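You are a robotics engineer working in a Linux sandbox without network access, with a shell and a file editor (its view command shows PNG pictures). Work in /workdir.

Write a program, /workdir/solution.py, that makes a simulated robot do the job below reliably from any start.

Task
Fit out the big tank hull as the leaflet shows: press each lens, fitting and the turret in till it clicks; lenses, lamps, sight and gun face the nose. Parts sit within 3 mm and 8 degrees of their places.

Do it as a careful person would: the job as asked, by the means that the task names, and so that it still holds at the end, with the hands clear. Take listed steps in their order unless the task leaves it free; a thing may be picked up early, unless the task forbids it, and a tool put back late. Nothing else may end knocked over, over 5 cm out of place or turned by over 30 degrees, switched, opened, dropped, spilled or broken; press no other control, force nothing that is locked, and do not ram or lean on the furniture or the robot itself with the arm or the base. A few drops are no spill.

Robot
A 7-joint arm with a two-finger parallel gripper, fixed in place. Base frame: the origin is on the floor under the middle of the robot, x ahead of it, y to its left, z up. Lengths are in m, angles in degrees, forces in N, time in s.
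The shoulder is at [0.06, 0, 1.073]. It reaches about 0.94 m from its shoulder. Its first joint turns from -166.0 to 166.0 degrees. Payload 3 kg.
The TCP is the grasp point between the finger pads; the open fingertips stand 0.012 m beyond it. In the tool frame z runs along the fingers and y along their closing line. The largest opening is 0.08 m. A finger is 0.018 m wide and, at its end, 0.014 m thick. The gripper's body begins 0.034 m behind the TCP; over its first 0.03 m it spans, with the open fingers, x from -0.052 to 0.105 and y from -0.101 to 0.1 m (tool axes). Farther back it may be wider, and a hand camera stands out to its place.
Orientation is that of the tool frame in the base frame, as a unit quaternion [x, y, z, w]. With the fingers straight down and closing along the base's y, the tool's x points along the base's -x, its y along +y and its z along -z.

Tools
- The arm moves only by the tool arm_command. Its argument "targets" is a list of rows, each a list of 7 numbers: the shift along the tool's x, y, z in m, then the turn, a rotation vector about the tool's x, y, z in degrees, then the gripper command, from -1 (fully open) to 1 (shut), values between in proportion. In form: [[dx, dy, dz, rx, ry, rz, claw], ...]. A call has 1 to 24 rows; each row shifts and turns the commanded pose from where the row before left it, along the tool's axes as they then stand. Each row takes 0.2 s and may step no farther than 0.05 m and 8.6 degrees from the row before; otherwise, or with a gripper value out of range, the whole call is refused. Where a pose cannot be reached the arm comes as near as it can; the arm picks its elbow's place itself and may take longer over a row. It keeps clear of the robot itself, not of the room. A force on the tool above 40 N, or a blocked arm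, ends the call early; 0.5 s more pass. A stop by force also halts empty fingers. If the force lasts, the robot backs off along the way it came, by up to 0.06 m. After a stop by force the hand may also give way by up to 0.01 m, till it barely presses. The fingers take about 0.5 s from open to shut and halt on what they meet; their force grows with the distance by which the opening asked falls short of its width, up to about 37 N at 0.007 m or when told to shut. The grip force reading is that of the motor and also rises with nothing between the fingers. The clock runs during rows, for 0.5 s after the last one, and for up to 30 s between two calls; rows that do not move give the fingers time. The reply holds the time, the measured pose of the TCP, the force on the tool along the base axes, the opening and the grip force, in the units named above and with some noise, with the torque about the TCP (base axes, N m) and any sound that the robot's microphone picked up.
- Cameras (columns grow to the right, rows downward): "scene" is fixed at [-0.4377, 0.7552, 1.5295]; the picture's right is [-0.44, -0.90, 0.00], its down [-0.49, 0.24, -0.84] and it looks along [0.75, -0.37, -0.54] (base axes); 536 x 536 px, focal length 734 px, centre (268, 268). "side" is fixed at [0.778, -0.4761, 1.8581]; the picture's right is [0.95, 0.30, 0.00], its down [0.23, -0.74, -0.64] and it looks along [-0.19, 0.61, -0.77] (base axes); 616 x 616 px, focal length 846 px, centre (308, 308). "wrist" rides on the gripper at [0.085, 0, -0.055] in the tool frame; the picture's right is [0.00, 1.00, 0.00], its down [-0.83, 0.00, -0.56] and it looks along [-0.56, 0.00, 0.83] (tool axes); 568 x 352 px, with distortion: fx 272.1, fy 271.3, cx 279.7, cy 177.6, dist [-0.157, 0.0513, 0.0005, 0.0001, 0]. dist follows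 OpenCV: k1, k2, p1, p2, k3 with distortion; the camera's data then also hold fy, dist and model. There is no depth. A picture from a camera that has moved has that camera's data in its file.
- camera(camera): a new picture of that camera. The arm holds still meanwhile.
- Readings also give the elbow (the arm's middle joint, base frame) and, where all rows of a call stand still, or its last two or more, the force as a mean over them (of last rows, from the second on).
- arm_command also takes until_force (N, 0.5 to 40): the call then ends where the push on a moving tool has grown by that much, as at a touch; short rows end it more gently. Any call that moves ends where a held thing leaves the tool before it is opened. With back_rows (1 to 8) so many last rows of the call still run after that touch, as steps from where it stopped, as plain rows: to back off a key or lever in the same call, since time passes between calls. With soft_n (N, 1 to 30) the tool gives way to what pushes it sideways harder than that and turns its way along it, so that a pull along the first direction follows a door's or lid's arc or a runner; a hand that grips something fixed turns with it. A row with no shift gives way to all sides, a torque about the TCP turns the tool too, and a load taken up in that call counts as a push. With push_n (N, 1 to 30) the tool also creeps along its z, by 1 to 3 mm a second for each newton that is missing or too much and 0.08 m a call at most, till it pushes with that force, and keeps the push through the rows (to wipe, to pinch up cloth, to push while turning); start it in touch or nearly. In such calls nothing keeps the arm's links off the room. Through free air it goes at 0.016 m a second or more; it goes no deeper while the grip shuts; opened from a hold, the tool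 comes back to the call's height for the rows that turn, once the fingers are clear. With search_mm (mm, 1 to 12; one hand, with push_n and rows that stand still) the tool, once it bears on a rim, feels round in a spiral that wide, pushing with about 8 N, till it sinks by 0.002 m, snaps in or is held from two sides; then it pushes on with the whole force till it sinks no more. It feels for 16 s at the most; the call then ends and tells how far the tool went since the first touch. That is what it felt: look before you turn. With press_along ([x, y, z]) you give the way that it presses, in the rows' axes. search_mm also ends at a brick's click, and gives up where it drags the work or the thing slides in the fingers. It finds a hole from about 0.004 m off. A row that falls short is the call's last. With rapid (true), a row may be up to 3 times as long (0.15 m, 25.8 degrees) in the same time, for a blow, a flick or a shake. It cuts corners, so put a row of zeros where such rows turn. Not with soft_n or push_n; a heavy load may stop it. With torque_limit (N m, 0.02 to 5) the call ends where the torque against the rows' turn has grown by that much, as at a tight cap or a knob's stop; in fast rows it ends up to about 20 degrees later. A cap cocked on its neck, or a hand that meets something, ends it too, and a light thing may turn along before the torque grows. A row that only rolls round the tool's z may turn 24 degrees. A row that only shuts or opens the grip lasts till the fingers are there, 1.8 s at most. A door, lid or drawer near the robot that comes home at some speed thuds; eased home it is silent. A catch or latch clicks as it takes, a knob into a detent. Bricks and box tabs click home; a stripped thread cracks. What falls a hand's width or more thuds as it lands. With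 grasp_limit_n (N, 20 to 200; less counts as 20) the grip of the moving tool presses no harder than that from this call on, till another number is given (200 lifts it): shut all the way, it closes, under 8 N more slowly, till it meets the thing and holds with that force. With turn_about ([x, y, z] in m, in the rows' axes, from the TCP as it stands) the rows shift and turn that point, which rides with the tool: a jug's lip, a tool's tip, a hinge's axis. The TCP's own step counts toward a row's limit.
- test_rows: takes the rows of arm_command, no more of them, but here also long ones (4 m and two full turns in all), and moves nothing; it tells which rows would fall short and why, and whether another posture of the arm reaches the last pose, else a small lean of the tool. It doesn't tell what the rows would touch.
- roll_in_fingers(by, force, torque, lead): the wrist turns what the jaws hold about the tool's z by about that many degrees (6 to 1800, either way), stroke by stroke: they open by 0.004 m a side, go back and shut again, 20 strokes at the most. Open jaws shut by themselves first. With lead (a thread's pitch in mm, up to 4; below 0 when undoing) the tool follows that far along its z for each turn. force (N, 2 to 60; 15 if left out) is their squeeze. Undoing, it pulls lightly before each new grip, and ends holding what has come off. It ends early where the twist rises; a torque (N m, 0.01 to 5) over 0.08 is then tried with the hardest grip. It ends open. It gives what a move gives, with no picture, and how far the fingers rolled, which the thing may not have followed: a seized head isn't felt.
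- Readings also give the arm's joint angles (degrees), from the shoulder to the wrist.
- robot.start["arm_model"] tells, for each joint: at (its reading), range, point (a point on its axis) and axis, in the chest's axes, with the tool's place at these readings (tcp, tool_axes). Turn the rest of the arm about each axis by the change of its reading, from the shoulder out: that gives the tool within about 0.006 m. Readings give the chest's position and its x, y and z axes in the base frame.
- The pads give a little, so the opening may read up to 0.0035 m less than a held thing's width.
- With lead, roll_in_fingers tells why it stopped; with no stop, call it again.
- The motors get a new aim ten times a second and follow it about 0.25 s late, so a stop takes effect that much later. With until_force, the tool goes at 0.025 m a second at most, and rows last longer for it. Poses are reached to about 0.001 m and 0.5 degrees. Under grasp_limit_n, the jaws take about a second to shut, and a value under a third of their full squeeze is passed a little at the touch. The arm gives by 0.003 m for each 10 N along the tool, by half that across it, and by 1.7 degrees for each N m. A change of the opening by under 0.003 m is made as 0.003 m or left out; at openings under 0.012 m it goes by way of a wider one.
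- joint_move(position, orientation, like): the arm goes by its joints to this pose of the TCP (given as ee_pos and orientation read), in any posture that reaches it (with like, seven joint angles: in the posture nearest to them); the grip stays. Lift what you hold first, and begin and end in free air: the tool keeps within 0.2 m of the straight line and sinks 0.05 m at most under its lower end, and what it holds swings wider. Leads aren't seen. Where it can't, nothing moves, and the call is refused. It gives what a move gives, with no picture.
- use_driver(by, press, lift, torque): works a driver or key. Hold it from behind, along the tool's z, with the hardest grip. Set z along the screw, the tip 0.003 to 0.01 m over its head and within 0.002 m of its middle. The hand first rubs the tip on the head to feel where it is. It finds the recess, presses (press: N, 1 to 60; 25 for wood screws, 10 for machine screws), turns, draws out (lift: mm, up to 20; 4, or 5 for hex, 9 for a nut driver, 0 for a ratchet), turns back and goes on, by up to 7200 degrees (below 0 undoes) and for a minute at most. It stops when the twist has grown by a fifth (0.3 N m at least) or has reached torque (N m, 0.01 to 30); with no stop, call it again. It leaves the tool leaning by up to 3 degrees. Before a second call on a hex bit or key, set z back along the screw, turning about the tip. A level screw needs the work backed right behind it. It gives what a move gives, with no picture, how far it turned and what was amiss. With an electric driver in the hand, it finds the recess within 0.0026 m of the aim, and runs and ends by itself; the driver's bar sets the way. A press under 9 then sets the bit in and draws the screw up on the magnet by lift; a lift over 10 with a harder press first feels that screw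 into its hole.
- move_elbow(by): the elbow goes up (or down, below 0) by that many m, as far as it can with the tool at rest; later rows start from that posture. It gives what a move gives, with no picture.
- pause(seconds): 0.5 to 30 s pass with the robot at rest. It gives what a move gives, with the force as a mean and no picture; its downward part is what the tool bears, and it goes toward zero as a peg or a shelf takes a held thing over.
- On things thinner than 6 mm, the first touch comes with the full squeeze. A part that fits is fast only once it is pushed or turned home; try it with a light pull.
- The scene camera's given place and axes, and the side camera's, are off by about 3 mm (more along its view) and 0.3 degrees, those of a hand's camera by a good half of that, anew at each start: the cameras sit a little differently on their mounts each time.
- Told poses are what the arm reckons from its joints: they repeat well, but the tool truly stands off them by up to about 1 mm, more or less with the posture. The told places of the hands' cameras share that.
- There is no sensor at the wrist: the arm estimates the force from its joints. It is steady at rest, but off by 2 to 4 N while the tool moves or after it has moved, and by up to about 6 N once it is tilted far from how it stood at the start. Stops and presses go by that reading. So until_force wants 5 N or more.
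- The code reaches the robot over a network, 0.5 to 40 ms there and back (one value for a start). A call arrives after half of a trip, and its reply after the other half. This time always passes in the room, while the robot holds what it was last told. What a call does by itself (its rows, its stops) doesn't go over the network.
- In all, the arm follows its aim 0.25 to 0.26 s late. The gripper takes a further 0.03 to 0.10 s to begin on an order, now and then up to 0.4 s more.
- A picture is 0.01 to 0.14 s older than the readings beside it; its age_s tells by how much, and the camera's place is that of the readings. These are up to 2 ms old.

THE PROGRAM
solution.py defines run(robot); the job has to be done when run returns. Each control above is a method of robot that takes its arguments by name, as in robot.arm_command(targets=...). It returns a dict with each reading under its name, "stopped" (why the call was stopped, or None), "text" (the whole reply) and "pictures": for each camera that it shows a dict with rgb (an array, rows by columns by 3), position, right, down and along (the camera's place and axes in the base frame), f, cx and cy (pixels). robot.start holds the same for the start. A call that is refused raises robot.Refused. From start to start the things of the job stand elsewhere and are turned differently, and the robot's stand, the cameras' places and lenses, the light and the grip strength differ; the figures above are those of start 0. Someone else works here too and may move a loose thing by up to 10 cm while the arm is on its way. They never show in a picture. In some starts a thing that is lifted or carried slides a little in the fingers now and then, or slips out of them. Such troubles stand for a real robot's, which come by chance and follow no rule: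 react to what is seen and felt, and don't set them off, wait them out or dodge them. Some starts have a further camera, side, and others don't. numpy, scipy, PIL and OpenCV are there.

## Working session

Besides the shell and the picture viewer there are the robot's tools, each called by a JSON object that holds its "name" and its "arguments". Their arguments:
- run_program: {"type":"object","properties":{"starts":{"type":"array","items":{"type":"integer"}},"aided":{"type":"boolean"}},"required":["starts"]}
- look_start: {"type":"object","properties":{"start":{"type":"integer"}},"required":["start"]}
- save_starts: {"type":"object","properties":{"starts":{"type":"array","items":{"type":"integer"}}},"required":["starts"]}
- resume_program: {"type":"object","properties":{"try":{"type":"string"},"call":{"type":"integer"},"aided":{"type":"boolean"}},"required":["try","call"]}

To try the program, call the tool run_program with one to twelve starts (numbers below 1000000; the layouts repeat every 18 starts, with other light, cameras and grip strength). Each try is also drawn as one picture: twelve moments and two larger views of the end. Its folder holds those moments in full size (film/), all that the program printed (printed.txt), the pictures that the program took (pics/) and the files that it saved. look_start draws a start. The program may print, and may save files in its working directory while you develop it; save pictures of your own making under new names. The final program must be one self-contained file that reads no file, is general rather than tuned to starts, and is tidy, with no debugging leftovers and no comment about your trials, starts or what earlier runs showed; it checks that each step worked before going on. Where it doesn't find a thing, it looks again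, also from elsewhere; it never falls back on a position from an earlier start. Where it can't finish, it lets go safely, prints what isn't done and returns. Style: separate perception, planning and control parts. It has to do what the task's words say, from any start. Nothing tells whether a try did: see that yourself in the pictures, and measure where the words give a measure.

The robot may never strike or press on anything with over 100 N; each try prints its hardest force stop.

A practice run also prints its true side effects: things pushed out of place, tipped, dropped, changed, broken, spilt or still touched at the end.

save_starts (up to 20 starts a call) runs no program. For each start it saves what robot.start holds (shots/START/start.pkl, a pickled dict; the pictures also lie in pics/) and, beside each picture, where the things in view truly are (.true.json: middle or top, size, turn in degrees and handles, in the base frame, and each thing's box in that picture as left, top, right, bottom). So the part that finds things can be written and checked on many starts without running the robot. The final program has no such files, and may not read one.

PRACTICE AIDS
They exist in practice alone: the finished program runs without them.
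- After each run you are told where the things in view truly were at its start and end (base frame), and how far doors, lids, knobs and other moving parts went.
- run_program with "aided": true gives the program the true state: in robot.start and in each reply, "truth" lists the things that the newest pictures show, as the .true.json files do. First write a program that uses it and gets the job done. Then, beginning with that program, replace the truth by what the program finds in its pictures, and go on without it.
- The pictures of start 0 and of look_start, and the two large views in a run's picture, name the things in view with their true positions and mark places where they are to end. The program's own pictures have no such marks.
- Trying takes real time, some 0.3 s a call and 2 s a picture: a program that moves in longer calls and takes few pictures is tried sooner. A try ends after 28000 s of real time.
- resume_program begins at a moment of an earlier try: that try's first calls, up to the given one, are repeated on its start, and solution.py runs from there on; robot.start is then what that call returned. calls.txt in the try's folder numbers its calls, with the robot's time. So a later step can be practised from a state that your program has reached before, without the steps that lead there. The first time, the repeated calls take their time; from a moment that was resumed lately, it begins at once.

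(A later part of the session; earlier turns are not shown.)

```bash
cd /workdir && cat src/70_job.py
```

```text
# ======================================================================== the job

def backed(tool, distance):
    return shifted(tool, -distance * tool[:3, 2])


class NotFound(Setback):
    """A thing did not show anywhere."""


class Job:
    WIDE_VIEW, CLOSE_VIEW = 0.31, 0.19      # heights of the hand camera over the mat
    HOVER = 0.05
    ATTEMPTS = 30                           # for each kind of part
    REGRASPS = 3                            # after so many slides in a row, a part is tried in its slot as it is

    def __init__(self, robot):
        self.arm = Arm(robot)
        self.reach = self.arm.reach
        self.bench = Bench()
        self.plan = Planner(self.reach, self.bench)
        self.load = None
        self.hull_in_doubt = False
        self.last_seen = {}     # for kinds of which a part has gone missing, where it was

    # ---- looking

    def go(self, goal):
        self.arm.move(*self.plan.route(self.arm.tool, goal, self.load))

    def look_at(self, target, height, swivel=0.0):
        if not self.load:
            self.arm.want_opening(0.08)
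        self.go(self.plan.view(target, height, swivel))
        return Paint(self.arm.look())

    def in_hand(self):
        return [Thing(self.load.part.kind, self.arm.tool @ self.load.held)] if self.load else []

    def seek_hull(self, likely):
        """Look for the hull at the likely place, then all round the robot; returns the picture that shows it."""
        bench = self.bench
        bearing = 0.0 if likely is None else self.reach.bearing(likely)
        around = [self.reach.shoulder + turn(Z, bearing + angle) @ X * 0.68 for angle in (0, 20, -20, 45, -45, 70, -70, 95, -95)]
        for target in ([] if likely is None else [likely]) + around:
            paint = self.look_at(target, self.WIDE_VIEW)
            hull = find_hull(paint, bench.level, bench.fitted(), self.in_hand())
            log("seek hull", hull and hull.merit, hull and hull.place, hull and heading(hull.pose[:3, 0]))
            if hull:
                bench.hull = hull
                return paint
        raise NotFound("the hull was not found")

    def renew_hull(self):
        """Find the hull afresh."""
        self.seek_hull(self.bench.hull.place)
        self.hull_in_doubt = not self.bench.follow_hull(self.look_at(self.bench.hull.place, self.CLOSE_VIEW).picture)

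    def survey(self):
        """Find the hull, map the mat and list the parts on the trays."""
        bench = self.bench
        paints = [self.seek_hull(find_work_area(self.arm.fixed_views(), self.reach))]
        bearing = self.reach.bearing(bench.hull.place)
        across = bench.hull.pose[:3, 0]
        paints += [self.look_at(bench.hull.place + side * 0.22 * across, self.WIDE_VIEW) for side in (1, -1)]
        bench.floor = Floor(paints, bench.hull, bearing)
        for offset in (-0.04, 0.0, 0.04):
            bench.follow_hull(self.look_at(bench.hull.place + offset * bench.floor.outward, self.CLOSE_VIEW).picture)
        log("floor", "%.1f" % (bench.level * 1e3), *[tray.place for tray in bench.floor.trays])
        for tray in sorted(bench.floor.trays, key=lambda tray: tray.place @ across):
            for offset in (-0.06, 0.06):
                paints.append(self.look_at(tray.place + offset * bench.floor.outward, self.CLOSE_VIEW))
                bench.take_stock(paints[-1])
        bench.floor = Floor(paints, bench.hull, bearing)

    def inspect(self, part):
        """Look at the part from three sides to learn how it lies; tells whether it is there."""
        height = self.CLOSE_VIEW + part.body[:, 2].min() - self.bench.level
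        paints = [self.look_at(part.middle, height, swivel) for swivel in self.plan.swivels(part, height)]
        [dump("inspect", paint.picture, kind=part.kind.name, pose=part.pose) for paint in paints]
        there = self.bench.confirm(paints, part)
        log("INSPECT", part.kind.name, there, part.merit, part.middle * 1e3, part.pose[:3, 2])
        return there

    def search(self, kind, near):
        """Look over the bench till one more loose part of this kind shows."""
        bench = self.bench
        known = [part for part in bench.loose if part.kind is kind]
        for target, height, swivel in self.plan.search_views(near):
            paint = self.look_at(target, height, swivel)
            dump("search", paint.picture, kind=kind.name)
            bench.take_stock(paint)
            fresh = [part for part in bench.loose if part.kind is kind and part not in known]
            if any(bench.plausible(part) and self.inspect(part) for part in fresh or bench.strays(paint, kind)):
                return
        bench.dismissed.clear()
        raise NotFound(f"no loose {kind.name} was found")

    # ---- handling

    def approach(self, part, grasp):
        """Check the part from close by and bring the open fingers round it; returns the tool's pose aimed at."""
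        arm, bench, expected = self.arm, self.bench, part.pose
        arm.want_opening(grasp.opening)
        self.go(backed(part.pose @ grasp.tool, self.HOVER))
        bench.take_stock(Paint(arm.look()), wanted=part)
        log("  close look", part.merit, difference(expected, part.pose)[0] * 1e3, difference(expected, part.pose)[1], part.place * 1e3, heading(part.pose[:3, 0]), arm.joints)
        if part not in bench.loose:
            self.last_seen[part.kind] = expected[:3, 3]
            raise Setback(f"the {part.kind.name} was not where it had been")
        tool = part.pose @ grasp.tool
        if difference(expected, part.pose)[1] > 15 or not self.plan.has_room(tool, grasp.opening, part):
            raise Setback(f"the {part.kind.name} needs another grasp")
        if arm.feel_toward(backed(tool, 0.025), 12.0) and arm.feel_toward(backed(tool, 0.6 * MM), 7.0):
            arm.settle_at(tool)
        if difference(arm.tool, tool)[0] > 3 * MM:
            part.failed_grasps.append(tool)
            part.doubtful = self.hull_in_doubt = True
            arm.move(backed(tool, self.HOVER), step=0.01)
            raise Setback(f"the hand did not get to the {part.kind.name}")
        return tool

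    def take(self, part, grasp):
        """Grip the part and lift it."""
        arm, hold = self.arm, grasp.hold
        tool = self.approach(part, grasp)
        arm.set_opening(0.0)
        log("  gripped", arm.opening * 1e3, (inverse(tool) @ arm.tool)[:3, 3] * 1e3, turn_vector((inverse(tool) @ arm.tool)[:3, :3]), arm.force)
        if not -3.5 * MM - hold.slack < arm.opening - hold.width < 1.0 * MM + hold.slack:
            part.failed_grasps.append(tool)
            part.doubtful = True
            if arm.opening < 1.5 * MM:
                self.bench.dismiss(part)
                self.last_seen[part.kind] = part.middle
            self.let_go(grasp.opening)
            raise Setback(f"the grip on the {part.kind.name} was not right")
        miss = inverse(arm.tool) @ tool
        between_pads = make_pose(miss[:3, 3] * [1, 0, 1], turn(Y, turn_vector(miss[:3, :3])[1]))
        self.load = load = Load(part, grasp, between_pads @ inverse(grasp.tool), arm.opening)
        self.bench.loose.remove(part)
        if self.bench.share_hidden(part, apply(arm.tool, arm.mount[:3, 3])) == 0:
            load.picture = arm.look()
        arm.move(shifted(arm.tool, 0.012 * Z), step=6 * MM)
        if load.picture is None:
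            arm.move(self.plan.lifted(arm.tool, load))
            load.picture = arm.look()
        dump("gripped", load.picture, kind=part.kind.name, held=load.held)

    def let_go(self, opening):
        arm = self.arm
        arm.set_opening(opening)
        self.load = None
        clear = backed(arm.tool, 0.024)
        if not arm.follow([clear], 8 * MM):
            arm.move(clear, step=8 * MM)

    def still_holding(self):
        return self.arm.opening > 0.4 * self.load.width

    def check_load(self, picture):
        """See whether the part still sits in the fingers as it did."""
        load, part = self.load, self.load.part
        dump("inhand", picture, kind=part.kind.name, held=load.held, hull=self.bench.hull.pose, filled=[slot.filled for slot in self.bench.slots])
        if abs(self.arm.opening - load.width) > 2 * MM:
            raise Setback(f"the {part.kind.name} has moved in the fingers")
        if part.slides < self.REGRASPS and load.picture and has_slid(part.kind, load.held, load.picture, picture):
            part.slides += 1
            raise Setback(f"the {part.kind.name} has slid in the fingers")

    def set_down(self, pose):
        """Lower the load till it touches down, and let go of it."""
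        arm, load, part = self.arm, self.load, self.load.part
        self.go(shifted(load.tool_for(pose), 0.014 * Z))
        arm.follow([shifted(load.tool_for(pose), -0.003 * Z)], MM, until_force=5.0)
        log("  set down", (arm.tool - load.tool_for(pose))[:3, 3] * 1e3, turn_vector((inverse(load.tool_for(pose)) @ arm.tool)[:3, :3]), arm.force)
        if not self.still_holding():
            raise Setback(f"the {part.kind.name} slipped out")
        part.doubtful |= load.grasp.hold.slack > 0 or not self.bench.stands_ready(part)
        part.pose = self.bench.come_to_rest(Thing(part.kind, pose))
        self.bench.loose.append(part)
        self.let_go(self.plan.leaving_opening(arm.tool, load))

    def line_up(self, slot, turned):
        """Bring the load over its slot by sight; returns the tool's pose with the part seated."""
        arm, bench, load = self.arm, self.bench, self.load
        for _ in range(4):
            expected = load.tool_for(bench.seat(slot) @ turned)
            self.go(self.plan.lifted(expected, load))
            picture = arm.look()
            self.check_load(picture)
            if not bench.follow_hull(picture, self.in_hand()):
                self.seek_hull(bench.hull.place)
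                continue
            seated = load.tool_for(bench.seat(slot) @ turned)
            distance, angle = difference(expected, seated)
            log("  lined up", distance * 1e3, angle, arm.joints)
            if distance < 6 * MM and angle < 4.0:
                return seated
        raise Setback(f"the {slot.kind.name} could not be lined up")

    def press_in(self, slot, transfer):
        """Press the load into its slot till it clicks, and let go of it."""
        arm = self.arm
        for offset in (0.0, 2.2 * MM, -2.2 * MM):
            seated = self.line_up(slot, transfer.turn)
            mouth = shifted(seated, (slot.depth + 2 * MM) * Z + offset * np.cross(seated[:3, 1], Z))
            arm.move(shifted(mouth, 3 * MM * Z), step=0.01)
            arm.move(mouth)
            arm.press(slot.depth + 5 * MM)
            clicked = arm.heard_snap()
            log("  pressed", clicked, (arm.tool - seated)[:3, 3] * 1e3)
            if not self.still_holding():
                raise Setback(f"the {slot.kind.name} slipped out")
            if clicked or arm.tool[2, 3] < seated[2, 3] + 0.6 * slot.depth:
                slot.filled = True
                self.let_go(transfer.leaving)
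                slot.fast = clicked or arm.heard_snap()
                return
        self.hull_in_doubt = transfer.part.doubtful = True
        raise Setback(f"the {slot.kind.name} did not go in")

    def thumb_in(self, slot):
        """Press on a part that stands in its slot with the shut fingertips."""
        arm = self.arm
        self.go(self.plan.lifted(arm.tool))
        self.bench.follow_hull(arm.look())
        slot.thumbed += 1
        tool = self.plan.thumb(slot)
        if tool is None:
            raise Setback(f"the {slot.kind.name} cannot be pressed from above")
        arm.set_opening(0.0)
        self.go(shifted(tool, 0.014 * Z))
        arm.move(shifted(tool, 0.008 * Z))
        arm.press(0.012, past_click=True)
        log("  THUMB", slot.kind.name, arm.snapped, (arm.tool - tool)[:3, 3] * 1e3)
        slot.filled = slot.fast = arm.heard_snap() or abs(arm.tool[2, 3] - tool[2, 3]) < 2 * MM
        if slot.fast and slot.carrier:
            slot.carrier.fast = True
        arm.move(shifted(arm.tool, 0.015 * Z))

    def advance(self, parts):
        """Press one of these parts into its slot, or else make a move that helps toward that."""
        bench, plan = self.bench, self.plan
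        for part in sorted(parts, key=lambda part: -self.reach.radius(part.place) - bench.on_hull(part.middle)):
            slot = bench.nearest_free_slot(part)
            fitting = plan.fitting(part, slot)
            transfer = fitting or plan.tipping(part) or plan.staging(part, slot) or plan.clearing(part)
            log(part.kind.name, part.place * 1e3, transfer and (round(transfer.cost), round(float(transfer.grasp.hold.width), 4), round(np.degrees(np.arccos(min(1, -(transfer.part.pose @ transfer.grasp.tool)[2, 2]))))))
            if transfer:
                fitting or log("  staging", transfer.part.kind.name, transfer.goal[:3, 3] * 1e3, transfer.part.pose[:3, 2], transfer.goal[:3, 2])
                self.take(transfer.part, transfer.grasp)
                if fitting:
                    self.press_in(slot, transfer)
                else:
                    self.set_down(transfer.goal)
                return
            part.doubtful = True
        raise Setback(f"no grasp suits the {parts[0].kind.name}")

    def work_on(self, kind):
        """Take the next step toward filling the free slots of this kind."""
        bench = self.bench
        parts = bench.candidates(kind)
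        doubtful = [part for part in parts if part.doubtful]
        if doubtful:
            place = doubtful[0].middle
            bench.take_stock(self.look_at(place, self.CLOSE_VIEW + 0.03), wanted=doubtful[0])
            if not self.inspect(doubtful[0]):
                self.last_seen[kind] = place
        elif len(parts) < len(bench.free_slots(kind)) and (kind in self.last_seen or not parts):
            self.search(kind, self.last_seen.pop(kind, bench.hull.place))
        else:
            self.advance(parts)

    def empty_hand(self):
        """Put the load back where it was taken from, or note that it has slipped out."""
        part = self.load.part
        self.arm.set_opening(0.0)
        if self.still_holding():
            self.set_down(part.pose)
        else:
            self.last_seen[part.kind] = (part.middle + self.in_hand()[0].middle) / 2
            self.load = None
            log("LOST at", self.last_seen[part.kind] * 1e3)

    def fit_all(self, kind):
        """Work on till all parts of this kind are fast in their slots, or the attempts are used up."""
        bench = self.bench
        for _ in range(self.ATTEMPTS):
            for place in self.arm.heard_pops():
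                bench.doubt_slots(place)
            unsure = [slot for slot in bench.slots if slot.filled and not slot.fast and slot.thumbed < 3]
            try:
                if self.load:
                    self.empty_hand()
                elif self.hull_in_doubt:
                    self.renew_hull()
                elif unsure:
                    self.thumb_in(unsure[-1])
                elif bench.free_slots(kind):
                    self.work_on(kind)
                else:
                    return
            except Setback as setback:
                print("Setback:", setback); log("SETBACK", setback)
                if isinstance(setback, NotFound) and not bench.candidates(kind):
                    return

    def run(self):
        bench = self.bench
        self.survey()
        for kind in dict.fromkeys(slot.kind for slot in bench.slots):
            if all(slot.carrier is None or slot.carrier.fast for slot in bench.free_slots(kind)):
                self.fit_all(kind)
        self.look_at(bench.hull.place, self.CLOSE_VIEW + 0.03)
        print("missing:", [slot.kind.name for slot in bench.slots if not slot.fast])


def run(robot):
    Job(robot).run()
```

```bash
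cd /workdir && cat src/40_find.py
```

```text
# ======================================================================== perception: finding things

USUAL_MAT_HEIGHT = 0.7415       # a first guess; the fit of the hull tells the true height
TRAY_FLOOR = 3.7 * MM           # over the mat
TRAY_RIM = 11 * MM
SHARP_RANGE = 0.34              # small parts are told apart up to this distance from the hand camera
GOOD_MERIT = 0.4


@dataclass(eq=False)
class Thing:
    kind: Kind
    pose: np.ndarray
    merit: float = 1.0
    doubtful: bool = False      # it may have fallen over, so it wants a look from several sides
    failed_grasps: list = field(default_factory=list)
    slides: int = 0

    @property
    def place(self):
        return self.pose[:3, 3]

    @property
    def middle(self):
        return apply(self.pose, self.kind.centre)

    @property
    def body(self):
        return apply(self.pose, self.kind.solids[0])

    def boxes(self, margin=0.0):
        return [(self.pose, solid.min(axis=0) - margin, solid.max(axis=0) + margin) for solid in self.kind.solids]

    def covers(self, point, margin=5 * MM):
        return gap(point[None], self.boxes()) < margin

    def hides(self, eye, points):
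        back = inverse(self.pose)
        return np.any([sight_crosses_box(apply(back, eye), apply(back, points), low, high)
                       for _, low, high in self.boxes(-MM)], axis=0)


def gap(points, boxes, enough=np.inf):
    """The least distance from the points to the boxes (pose, low, high), below zero inside one; exact up to enough."""
    least, lowest, highest = np.inf, points.min(axis=0), points.max(axis=0)
    for pose, low, high in boxes:
        middle, half = pose[:3, :3] @ (low + high) / 2 + pose[:3, 3], (high - low) / 2
        if np.max(np.maximum(lowest - middle, middle - highest) - np.abs(pose[:3, :3]) @ half) <= enough:
            beyond = np.abs((points - middle) @ pose[:3, :3]) - half
            distances = np.linalg.norm(np.maximum(beyond, 0), axis=1) + np.minimum(beyond.max(axis=1), 0)
            least = min(least, distances.min())
    return least


def level_grid(centre, half, step, height):
    ticks = np.arange(-half, half + step / 2, step)
    x, y = np.meshgrid(ticks + centre[0], ticks + centre[1])
    return np.stack([x, y, np.full_like(x, height)], axis=-1)


def find_work_area(pictures, reach):
    """The middle of the green mat with its blue trays, or None."""
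    grid = level_grid(reach.shoulder, 1.1, 0.01, USUAL_MAT_HEIGHT)
    best_area, best = 60, None
    for paint in map(Paint, pictures):
        mat, tray = paint.at("mat", grid) > 0.5, paint.at("tray", grid) > 0.5
        count, labels = cv2.connectedComponents(cv2.dilate((mat | tray).astype(np.uint8), np.ones((5, 5))))
        for label in range(1, count):
            region = labels == label
            area, middle = min((mat & region).sum(), (tray & region).sum()), grid[region].mean(axis=0)
            if area > best_area and 0.3 < reach.radius(middle) < 0.95:
                best_area, best = area, middle
    return best


class Rectangle:
    """The smallest level rectangle round some points."""

    def __init__(self, points, level):
        middle, size, angle = cv2.minAreaRect(np.float32(points[:, :2] / MM))
        self.place = np.array([*np.multiply(middle, MM), level])
        self.pose, self.half = make_pose(self.place, turn(Z, angle)), np.multiply(size, MM / 2)

    def beyond(self, points):
        """How far the points lie outside, below zero inside."""
        return (np.abs(apply(inverse(self.pose), points)[..., :2]) - self.half).max(axis=-1)

    def walls(self, thickness, height):
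        x, y = self.half
        spans = [((-x, -y), (thickness - x, y)), ((x - thickness, -y), (x, y)),
                 ((-x, -y), (x, thickness - y)), ((-x, y - thickness), (x, y))]
        return [(self.pose, np.array([*low, 0.0]), np.array([*high, height])) for low, high in spans]


class Floor:
    """The mat and the trays round the hull. The leaflet stands behind the mat's far edge."""

    STEP = 2.5 * MM

    def __init__(self, paints, hull, bearing):
        self.level = float(hull.place[2])
        grid = level_grid(hull.place, 0.52, self.STEP, self.level)
        mat, tray = self._map(paints, "mat", grid, 0.0), self._map(paints, "tray", grid + TRAY_RIM * Z, 0.35)
        _, regions = cv2.connectedComponents(cv2.dilate(mat | tray, np.ones((12, 12))))
        near_hull = np.linalg.norm(grid - hull.place, axis=-1) < 0.2
        work = regions == np.bincount(regions[near_hull & (mat > 0)], minlength=1).argmax()
        on_mat = np.concatenate([grid[work & (mat > 0)], apply(hull.pose, HULL.corners * [1, 1, 0])])
        self.mat = Rectangle(on_mat, self.level)
        self.outward = max((turn(Z, angle) @ self.mat.pose[:3, 0] for angle in (0, 90, 180, 270)),
                           key=lambda way: way @ turn(Z, bearing) @ X)
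        self.back = float(np.percentile(on_mat @ self.outward, 99.8))
        count, labels, stats, _ = cv2.connectedComponentsWithStats(tray * work)
        self.trays = [Rectangle(grid[labels == label], self.level) for label in range(1, count)
                      if stats[label, cv2.CC_STAT_AREA] * self.STEP ** 2 > 0.012]

    @staticmethod
    def _map(paints, material, grid, share):
        """Where the material shows in more than this share of the pictures that cover the place."""
        votes = sum((paint.at(material, grid) > 0.5) - share * paint.picture.shows(grid) for paint in paints)
        return cv2.morphologyEx((votes > 0).astype(np.uint8), cv2.MORPH_OPEN, np.ones((5, 5)))

    def rims(self):
        return [box for tray in self.trays for box in tray.walls(5 * MM, TRAY_RIM)]

    def beyond(self, point):
        """How far the point lies outside the mat and the trays."""
        return float(min(area.beyond(point) for area in [self.mat] + self.trays))

    def height(self, point):
        return TRAY_FLOOR if any(tray.beyond(point) < 0 for tray in self.trays) else 0.0

    def flat_height(self, points, margin=0.02):
        """How far the floor under the points is over the mat, if it is one flat stretch; else None."""
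        for tray in self.trays:
            beyond = tray.beyond(points)
            if beyond.min() < margin:
                return TRAY_FLOOR if beyond.max() < -margin else None
        return 0.0 if self.mat.beyond(points).max() < -margin else None

    def past_back(self, points):
        """How far the points reach into the room behind the mat, where the leaflet leans back."""
        return float(np.max(points @ self.outward - self.back - 0.33 * (points[:, 2] - self.level)))


def blobs(paint, kind, height):
    """Pixels in the middle of patches of the kind's materials that have a fitting size."""
    picture = paint.picture
    mask = cv2.morphologyEx((paint.of(kind.own) > 0.5).astype(np.uint8), cv2.MORPH_CLOSE, np.ones((3, 3)))
    _, _, stats, middles = cv2.connectedComponentsWithStats(mask)
    for area, middle in zip(stats[1:, cv2.CC_STAT_AREA], middles[1:]):
        if area >= 8 and picture.rays(middle)[2] < -0.3:
            point = picture.on_level(middle, height + kind.centre[2])
            scale = picture.focal[0] / np.linalg.norm(point - picture.eye)
            if 0.08 < area / (scale ** 2 * np.prod(np.sort(kind.size)[1:])) < 3.0:
                yield middle


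def search_outline(paint, kind, pixel, height, rests):
    """A few unlike poses, best first, that lay the kind's outline on the patch at this pixel."""
    tried = []
    for rest in rests:
        point = paint.picture.on_level(pixel, height + apply(rest, kind.centre)[2])
        patch = Patch(paint, kind, point)
        for yaw in range(0, 360 // len(kind.turns) if is_upright(rest) else 360, 10):
            pose = make_pose(rotation=turn(Z, yaw)) @ rest
            tried.append(patch.best_shift(shifted(pose, point - apply(pose, kind.centre))))
    tried.sort(key=lambda entry: -entry[0])
    poses = []
    for score, pose in tried:
        if score > max(0.4, 0.8 * tried[0][0]) and all(kind.angle(pose, other) > 25 for other in poses):
            poses.append(pose)
    return poses[:4]


def polish_outline(paint, kind, pose):
    pivot = make_pose(apply(pose, kind.centre))
    patch = Patch(paint, kind, pivot[:3, 3])
    return max((patch.best_shift(pivot @ make_pose(rotation=turn(Z, angle)) @ inverse(pivot) @ pose)
                for angle in (-6, -3, 0, 3, 6)), key=lambda entry: entry[0])[1]


def settle(paint, kind, guess, shift, twist):
    """The part that rests near guess, fitted by its edges and judged by its edges and colours."""
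    if len(kind.turns) > 2 and is_upright(guess):
        twist = 0.0
    fit = fit_edges([paint.picture], kind.edges, guess, [shift, shift, 0.2 * MM, 0, 0, twist])
    return Thing(kind, fit.pose, fit.support * overlap(paint, kind, fit.pose) * min(1.0, fit.pieces / 12))


def floor_height(paint, kind, pixel, level):
    """The height of the tray or mat that surrounds the patch at this pixel, or None."""
    around = paint.picture.on_level(pixel, level + kind.centre[2])
    around = around + np.pad(circle(0.6 * np.linalg.norm(kind.size) + 3 * MM), ((0, 0), (0, 1)))
    tray, mat = paint.at("tray", around).mean(), paint.at("mat", around).mean()
    if tray + mat < 0.3:
        return None
    return level + (TRAY_FLOOR if tray > 0.6 * mat else 0.0)


def in_plain_view(picture, part, others):
    """Whether the picture shows the whole of the part, near enough and not behind the other things."""
    hidden = np.any([~picture.shows(part.body)] + [other.hides(picture.eye, part.body) for other in others], axis=0)
    return hidden.mean() < 0.15 and np.linalg.norm(part.middle - picture.eye) < SHARP_RANGE + part.kind.radius


def find_parts(paint, kinds, level, tank):
    """The loose parts that the picture shows on the trays and the mat; tank lists the hull and what is on it."""
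    picture, found = paint.picture, []
    for kind in kinds:
        for pixel in blobs(paint, kind, level):
            height = floor_height(paint, kind, pixel, level)
            rough = Thing(kind, make_pose(picture.on_level(pixel, level + kind.centre[2]) - kind.centre))
            if height is None or not in_plain_view(picture, rough, tank):
                continue
            for pose in search_outline(paint, kind, pixel, height, [np.eye(4)]):
                part = settle(paint, kind, polish_outline(paint, kind, pose), 1.5 * kind.grain, 4.0)
                if kind.mark and kind.mark_facing(part.pose, picture.eye) < 0.15:
                    part.merit *= 0.7
                found.append(part)
    return found


def recognise(paint, part):
    """Correct the part's pose and merit from a picture that shows its last place."""
    reversals = (0, 180) if part.kind.mark and is_upright(part.pose) else (0,)
    guesses = [part.pose @ make_pose(rotation=turn(Z, angle)) for angle in reversals]
    best = max((settle(paint, part.kind, guess, 2 * MM, 4.0) for guess in guesses), key=lambda thing: thing.merit)
    part.pose, part.merit = best.pose, best.merit


def identify(paints, part, loosely, blocks):
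    """The part as several pictures show it, upright or fallen; loosely allows for an uneven bed."""
    kind, pictures = part.kind, [paint.picture for paint in paints]
    edges = Edges().join(kind.edges, np.eye(4)).join(kind.details, np.eye(4))
    spread = [2 * MM, 2 * MM, 3 * MM, 8, 8, 5] if loosely else [1.5 * MM, 1.5 * MM, 1.5 * MM, 0, 0, 5]
    guesses = []
    for paint, rest in itertools.product(paints, kind.rests):
        pixel = paint.picture.project(part.middle)
        for pose in search_outline(paint, kind, pixel, part.body[:, 2].min(), [rest]):
            if all(kind.angle(pose, other) > 15 or difference(pose, other)[0] > 4 * MM for other in guesses):
                guesses.append(pose)
    guesses.sort(key=lambda pose: -sum(overlap(paint, kind, pose) for paint in paints))
    found = [Thing(kind, part.pose, 0.0)]
    for guess in guesses[:24]:
        fit = fit_edges(pictures, edges, guess, spread, blocks=blocks)
        overlaps = sorted(overlap(paint, kind, fit.pose) for paint in paints)
        found.append(Thing(kind, fit.pose, fit.support * np.mean(overlaps[-2:] + overlaps) * min(1.0, fit.pieces / 24)))
    found.sort(key=lambda thing: -thing.merit * (1.0 + 0.07 * thing.pose[2, 2]))
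    log("  identify", kind.name, *["%.2f:%.0f" % (t.merit, np.degrees(np.arccos(np.clip(t.pose[2, 2], -1, 1)))) for t in found[:5]])
    return found[0]


def edge_directions(picture):
    """For each pixel the way that its edge runs, as a complex number of twice the angle; small without an edge."""
    image = np.log(cv2.GaussianBlur(picture.rgb, (0, 0), 1.0) + 25.0)
    slope = (cv2.Sobel(image, cv2.CV_32F, 1, 0) + 1j * cv2.Sobel(image, cv2.CV_32F, 0, 1)) / 8
    return (slope ** 2).mean(axis=2) / ((np.abs(slope) ** 2).mean(axis=2) + 0.008 ** 2)


def has_slid(kind, held, before, now):
    """Whether the part, which the picture before shows at the pose held, now shows elsewhere between the fingers."""
    mask = np.zeros(before.rgb.shape[:2], np.uint8)
    for solid in kind.solids:
        fill_outline(mask, before.project(apply(before.tool @ held, solid)), 1)
    mask = cv2.dilate(mask, np.ones((5, 5))) * cv2.erode(before.open_view(), np.ones((3, 3)))
    old, new = edge_directions(before) * mask, edge_directions(now)
    likeness = {rows: (old * np.conj(np.roll(new, -rows, axis=0))).real.sum() / (np.abs(old) ** 2).sum()
                for rows in range(-20, 21)}
    best = max(likeness, key=likeness.get)
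    log("  inhand", likeness[0], best, likeness[best])
    return likeness[0] < 0.2 or (abs(best) >= 3 and likeness[best] > likeness[0] + 0.04)


def fit_tank(picture, guess, fitted, shift, twist, hiding=()):
    """Fit the hull, with the parts that are on it (fitted, in its frame), near guess."""
    edges = Edges().join(HULL.edges, np.eye(4))
    for part in fitted:
        edges.join(part.kind.edges, part.pose)
    blocks = [box for part in fitted for box in Thing(part.kind, guess @ part.pose).boxes(-MM)]
    blocks += [box for thing in hiding for box in thing.boxes(MM)]
    upright = make_pose(guess[:3, 3], turn(Z, heading(guess[:3, 0])))
    return fit_edges([picture], edges, upright, [shift, shift, 0.5 * shift, 0.1, 0.1, twist], blocks=blocks)


def find_hull(paint, level, fitted, hiding=()):
    found = []
    for pixel in blobs(paint, HULL, level):
        if floor_height(paint, HULL, pixel, level) is None:
            continue
        for pose in search_outline(paint, HULL, pixel, level, [np.eye(4)])[:1]:
            for reverse in (0, 180):
                guess = pose @ make_pose(rotation=turn(Z, reverse))
                guess = polish_outline(paint, HULL, polish_outline(paint, HULL, guess))
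                fit = fit_tank(paint.picture, guess, fitted, 4 * MM, 2.0, hiding)
                if fit.pieces > 150 and fit.support > 0.58:
                    found.append(Thing(HULL, fit.pose, fit.support))
    return max(found, key=lambda hull: hull.merit, default=None)


class Bench:
    """What is known of the work: the hull, its slots, the floor and the loose parts."""

    def __init__(self):
        self.hull, self.floor, self.loose = None, None, []
        self.slots = leaflet_slots()
        self.level, self.level_readings = USUAL_MAT_HEIGHT, []
        self.dismissed = []     # what was taken for a part, but is none

    def note_level(self, height):
        """Take one more reading of the mat's height into account."""
        self.level_readings.append(height)
        change = float(np.median(self.level_readings)) - self.level
        self.level += change
        for part in self.loose:
            part.pose = shifted(part.pose, change * Z)

    def seat(self, slot):
        return (self.seat(slot.carrier) if slot.carrier else self.hull.pose) @ slot.seat

    def fitted(self):
        """The parts that are in, in the hull's frame."""
        return [Thing(slot.kind, (slot.carrier.seat if slot.carrier else np.eye(4)) @ slot.seat)
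                for slot in self.slots if slot.filled]

    def tank(self):
        return [self.hull] + [Thing(part.kind, self.hull.pose @ part.pose) for part in self.fitted()]

    def obstacles(self, but=None):
        things = [thing for thing in self.tank()[1:] + self.loose if thing is not but]
        return ([(self.hull.pose, *box) for box in hull_boxes()] + self.floor.rims()
                + [box for thing in things for box in thing.boxes()]
                + [(thing.pose, *rim_box(*SIGHT_SOCKET)) for thing in things if thing.kind.name == "turret"])

    def top(self):
        return max(apply(thing.pose, thing.kind.corners)[:, 2].max() for thing in self.tank() + self.loose)

    def on_hull(self, point):
        return bool(np.all(np.abs(apply(inverse(self.hull.pose), point)[:2]) < HULL.size[:2] / 2)
                    and point[2] > self.level + 0.03)

    def stands_ready(self, part):
        return is_upright(part.pose) and not self.on_hull(part.middle)

    @staticmethod
    @contextmanager
    def supposing(part, pose):
        """For a moment, take the part to be at this pose."""
        real, part.pose = part.pose, pose
        try:
            yield
        finally:
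            part.pose = real

    def take_stock(self, paint, wanted=None):
        """Bring the list of loose parts up to date with a picture; the wanted part is checked in any case."""
        picture, tank = paint.picture, self.tank()
        shown = [part for part in self.loose if part is wanted or in_plain_view(picture, part, tank)]
        unseen = [part for part in self.loose if part not in shown]
        for part in shown:
            recognise(paint, part)
        kinds = list(dict.fromkeys(slot.kind for slot in self.slots if not slot.filled))
        found = [part for part in find_parts(paint, kinds, self.level, tank) if self.plausible(part)]

        def rank(part):
            return part.merit + 4 * part.kind.radius + 0.1 * (part in shown) + 0.5 * (not is_upright(part.pose))

        self.loose = []
        for part in sorted([part for part in shown if part.merit > 0.7 * GOOD_MERIT] + unseen + found, key=rank, reverse=True):
            if not any(other.covers(part.middle) or part.covers(other.middle)
                       or (part in found and other.hides(picture.eye, part.middle)) for other in self.loose):
                self.loose.append(part)
        for part in found:
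            if part in self.loose and wanted and wanted not in self.loose and part.kind is wanted.kind and part.covers(wanted.middle):
                wanted.pose, wanted.merit = part.pose, part.merit
                self.loose[self.loose.index(part)] = wanted
        log("  stock", *["%s%s %.2f" % ("+" if p in found else "" if p in self.loose else "-", p.kind.name, p.merit) for p in dict.fromkeys(shown + unseen + self.loose) if p in shown or p in found or p not in self.loose])

    def others(self, part):
        """The loose parts, but for this one and what has been listed in its very place."""
        return [other for other in self.loose if other is not part and not other.covers(part.middle, MM)]

    def screens(self, part):
        """The things that may hide the part."""
        return self.tank()[1 if self.on_hull(part.middle) else 0:] + self.others(part)

    def share_hidden(self, part, eye):
        return float(np.any([other.hides(eye, part.body) for other in self.screens(part)] or [False], axis=0).mean())

    def confirm(self, paints, part):
        """List the part with the pose that these pictures show, or strike it off; tells whether it is there."""
        blocks = [box for other in self.screens(part) for box in other.boxes(-MM)]
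        found = identify(paints, part, self.on_hull(part.middle), blocks)
        there = found.merit > 1.1 * GOOD_MERIT
        if there:
            part.pose, part.merit, part.doubtful = found.pose, found.merit, False
            self.loose = self.others(part) + [part]
        else:
            self.dismiss(part)
        return there

    def dismiss(self, part):
        self.loose = [other for other in self.loose if other is not part]
        self.dismissed.append(Thing(part.kind, part.pose))

    def plausible(self, part):
        """Whether a part that one picture seems to show is worth believing in."""
        in_hull = self.hull.covers(part.middle) and not self.on_hull(part.middle)
        in_hole = np.linalg.norm(part.middle - apply(self.hull.pose, TURRET_HOLE * MM)) < 0.02
        return (part.merit > GOOD_MERIT and not in_hull and not in_hole
                and not any(other.kind is part.kind and other.covers(part.middle, MM) for other in self.dismissed))

    def bed_height(self, picture, pixel, kind):
        """The height of the turret, deck or floor on which a part at this pixel would lie; None off the work."""
        for bed in [thing for thing in self.tank() if thing.kind.name in ("hull", "turret")][::-1]:
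            height = bed.body[:, 2].max()
            if bed.covers(picture.on_level(pixel, height + kind.centre[2]) - kind.centre[2] * Z, 2 * MM):
                return height
        point = picture.on_level(pixel, self.level + kind.centre[2])
        if self.floor.beyond(point) > 0.06 or self.floor.past_back(point[None]) > 0.02:
            return None
        return self.level + self.floor.height(point)

    def strays(self, paint, kind):
        """What may be unlisted parts of this kind, lying anyhow on the floor or on the tank; the likeliest first."""
        picture, found = paint.picture, []
        for pixel in blobs(paint, kind, self.level + DECK_HEIGHT / 2):
            height = self.bed_height(picture, pixel, kind)
            if height is None:
                continue
            point = picture.on_level(pixel, height + kind.centre[2])
            if (np.linalg.norm(point - picture.eye) < SHARP_RANGE
                    and not any(other.hides(picture.eye, point) for other in self.tank()[1:] + self.loose)):
                found += [settle(paint, kind, pose, 1.5 * kind.grain, 5.0)
                          for pose in search_outline(paint, kind, pixel, height, kind.rests)]
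        return sorted((part for part in found if part.merit > 1.1 * GOOD_MERIT), key=lambda part: -part.merit)

    def candidates(self, kind):
        """The surest loose parts of this kind, no more than there are free slots for."""
        parts = sorted((part for part in self.loose if part.kind is kind), key=lambda part: -part.merit)
        return parts[:len(self.free_slots(kind))]

    def free_slots(self, kind):
        return [slot for slot in self.slots if slot.kind is kind and not slot.filled]

    def nearest_free_slot(self, part):
        return min(self.free_slots(part.kind), key=lambda slot: np.linalg.norm(self.seat(slot)[:3, 3] - part.place))

    def come_to_rest(self, part):
        """The part's pose, sunk till it touches what is under it."""
        if self.on_hull(part.middle):
            return part.pose
        return shifted(part.pose, (self.level + self.floor.height(part.middle) - part.body[:, 2].min()) * Z)

    def doubt_slots(self, place):
        """Something has popped out with the fingers at this place, so no part near it counts as fast."""
        for slot in self.slots:
            if np.linalg.norm(apply(self.seat(slot), slot.kind.crown) - place) < 0.075:
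                slot.fast = False

    def follow_hull(self, picture, hiding=()):
        """Correct the hull's pose from a close picture; tells whether it was found near its last place."""
        fit = Fit(self.hull.pose, 0.0, 0)
        for shift, twist in ((1.2 * MM, 0.6), (6 * MM, 3.0))[0 if self.level_readings else 1:]:
            if fit.support < 0.66:
                new = fit_tank(picture, self.hull.pose, self.fitted(), shift, twist, hiding)
                fit = new if new.pieces >= 30 and new.support > fit.support else fit
                log("  hull", new.support, new.pieces, (new.pose - self.hull.pose)[:3, 3] * 1e3, "z %.1f" % (new.pose[2, 3] * 1e3))
        if fit.support < 0.52:
            return False
        self.hull = Thing(HULL, fit.pose, fit.support)
        self.note_level(fit.pose[2, 3])
        return True
```

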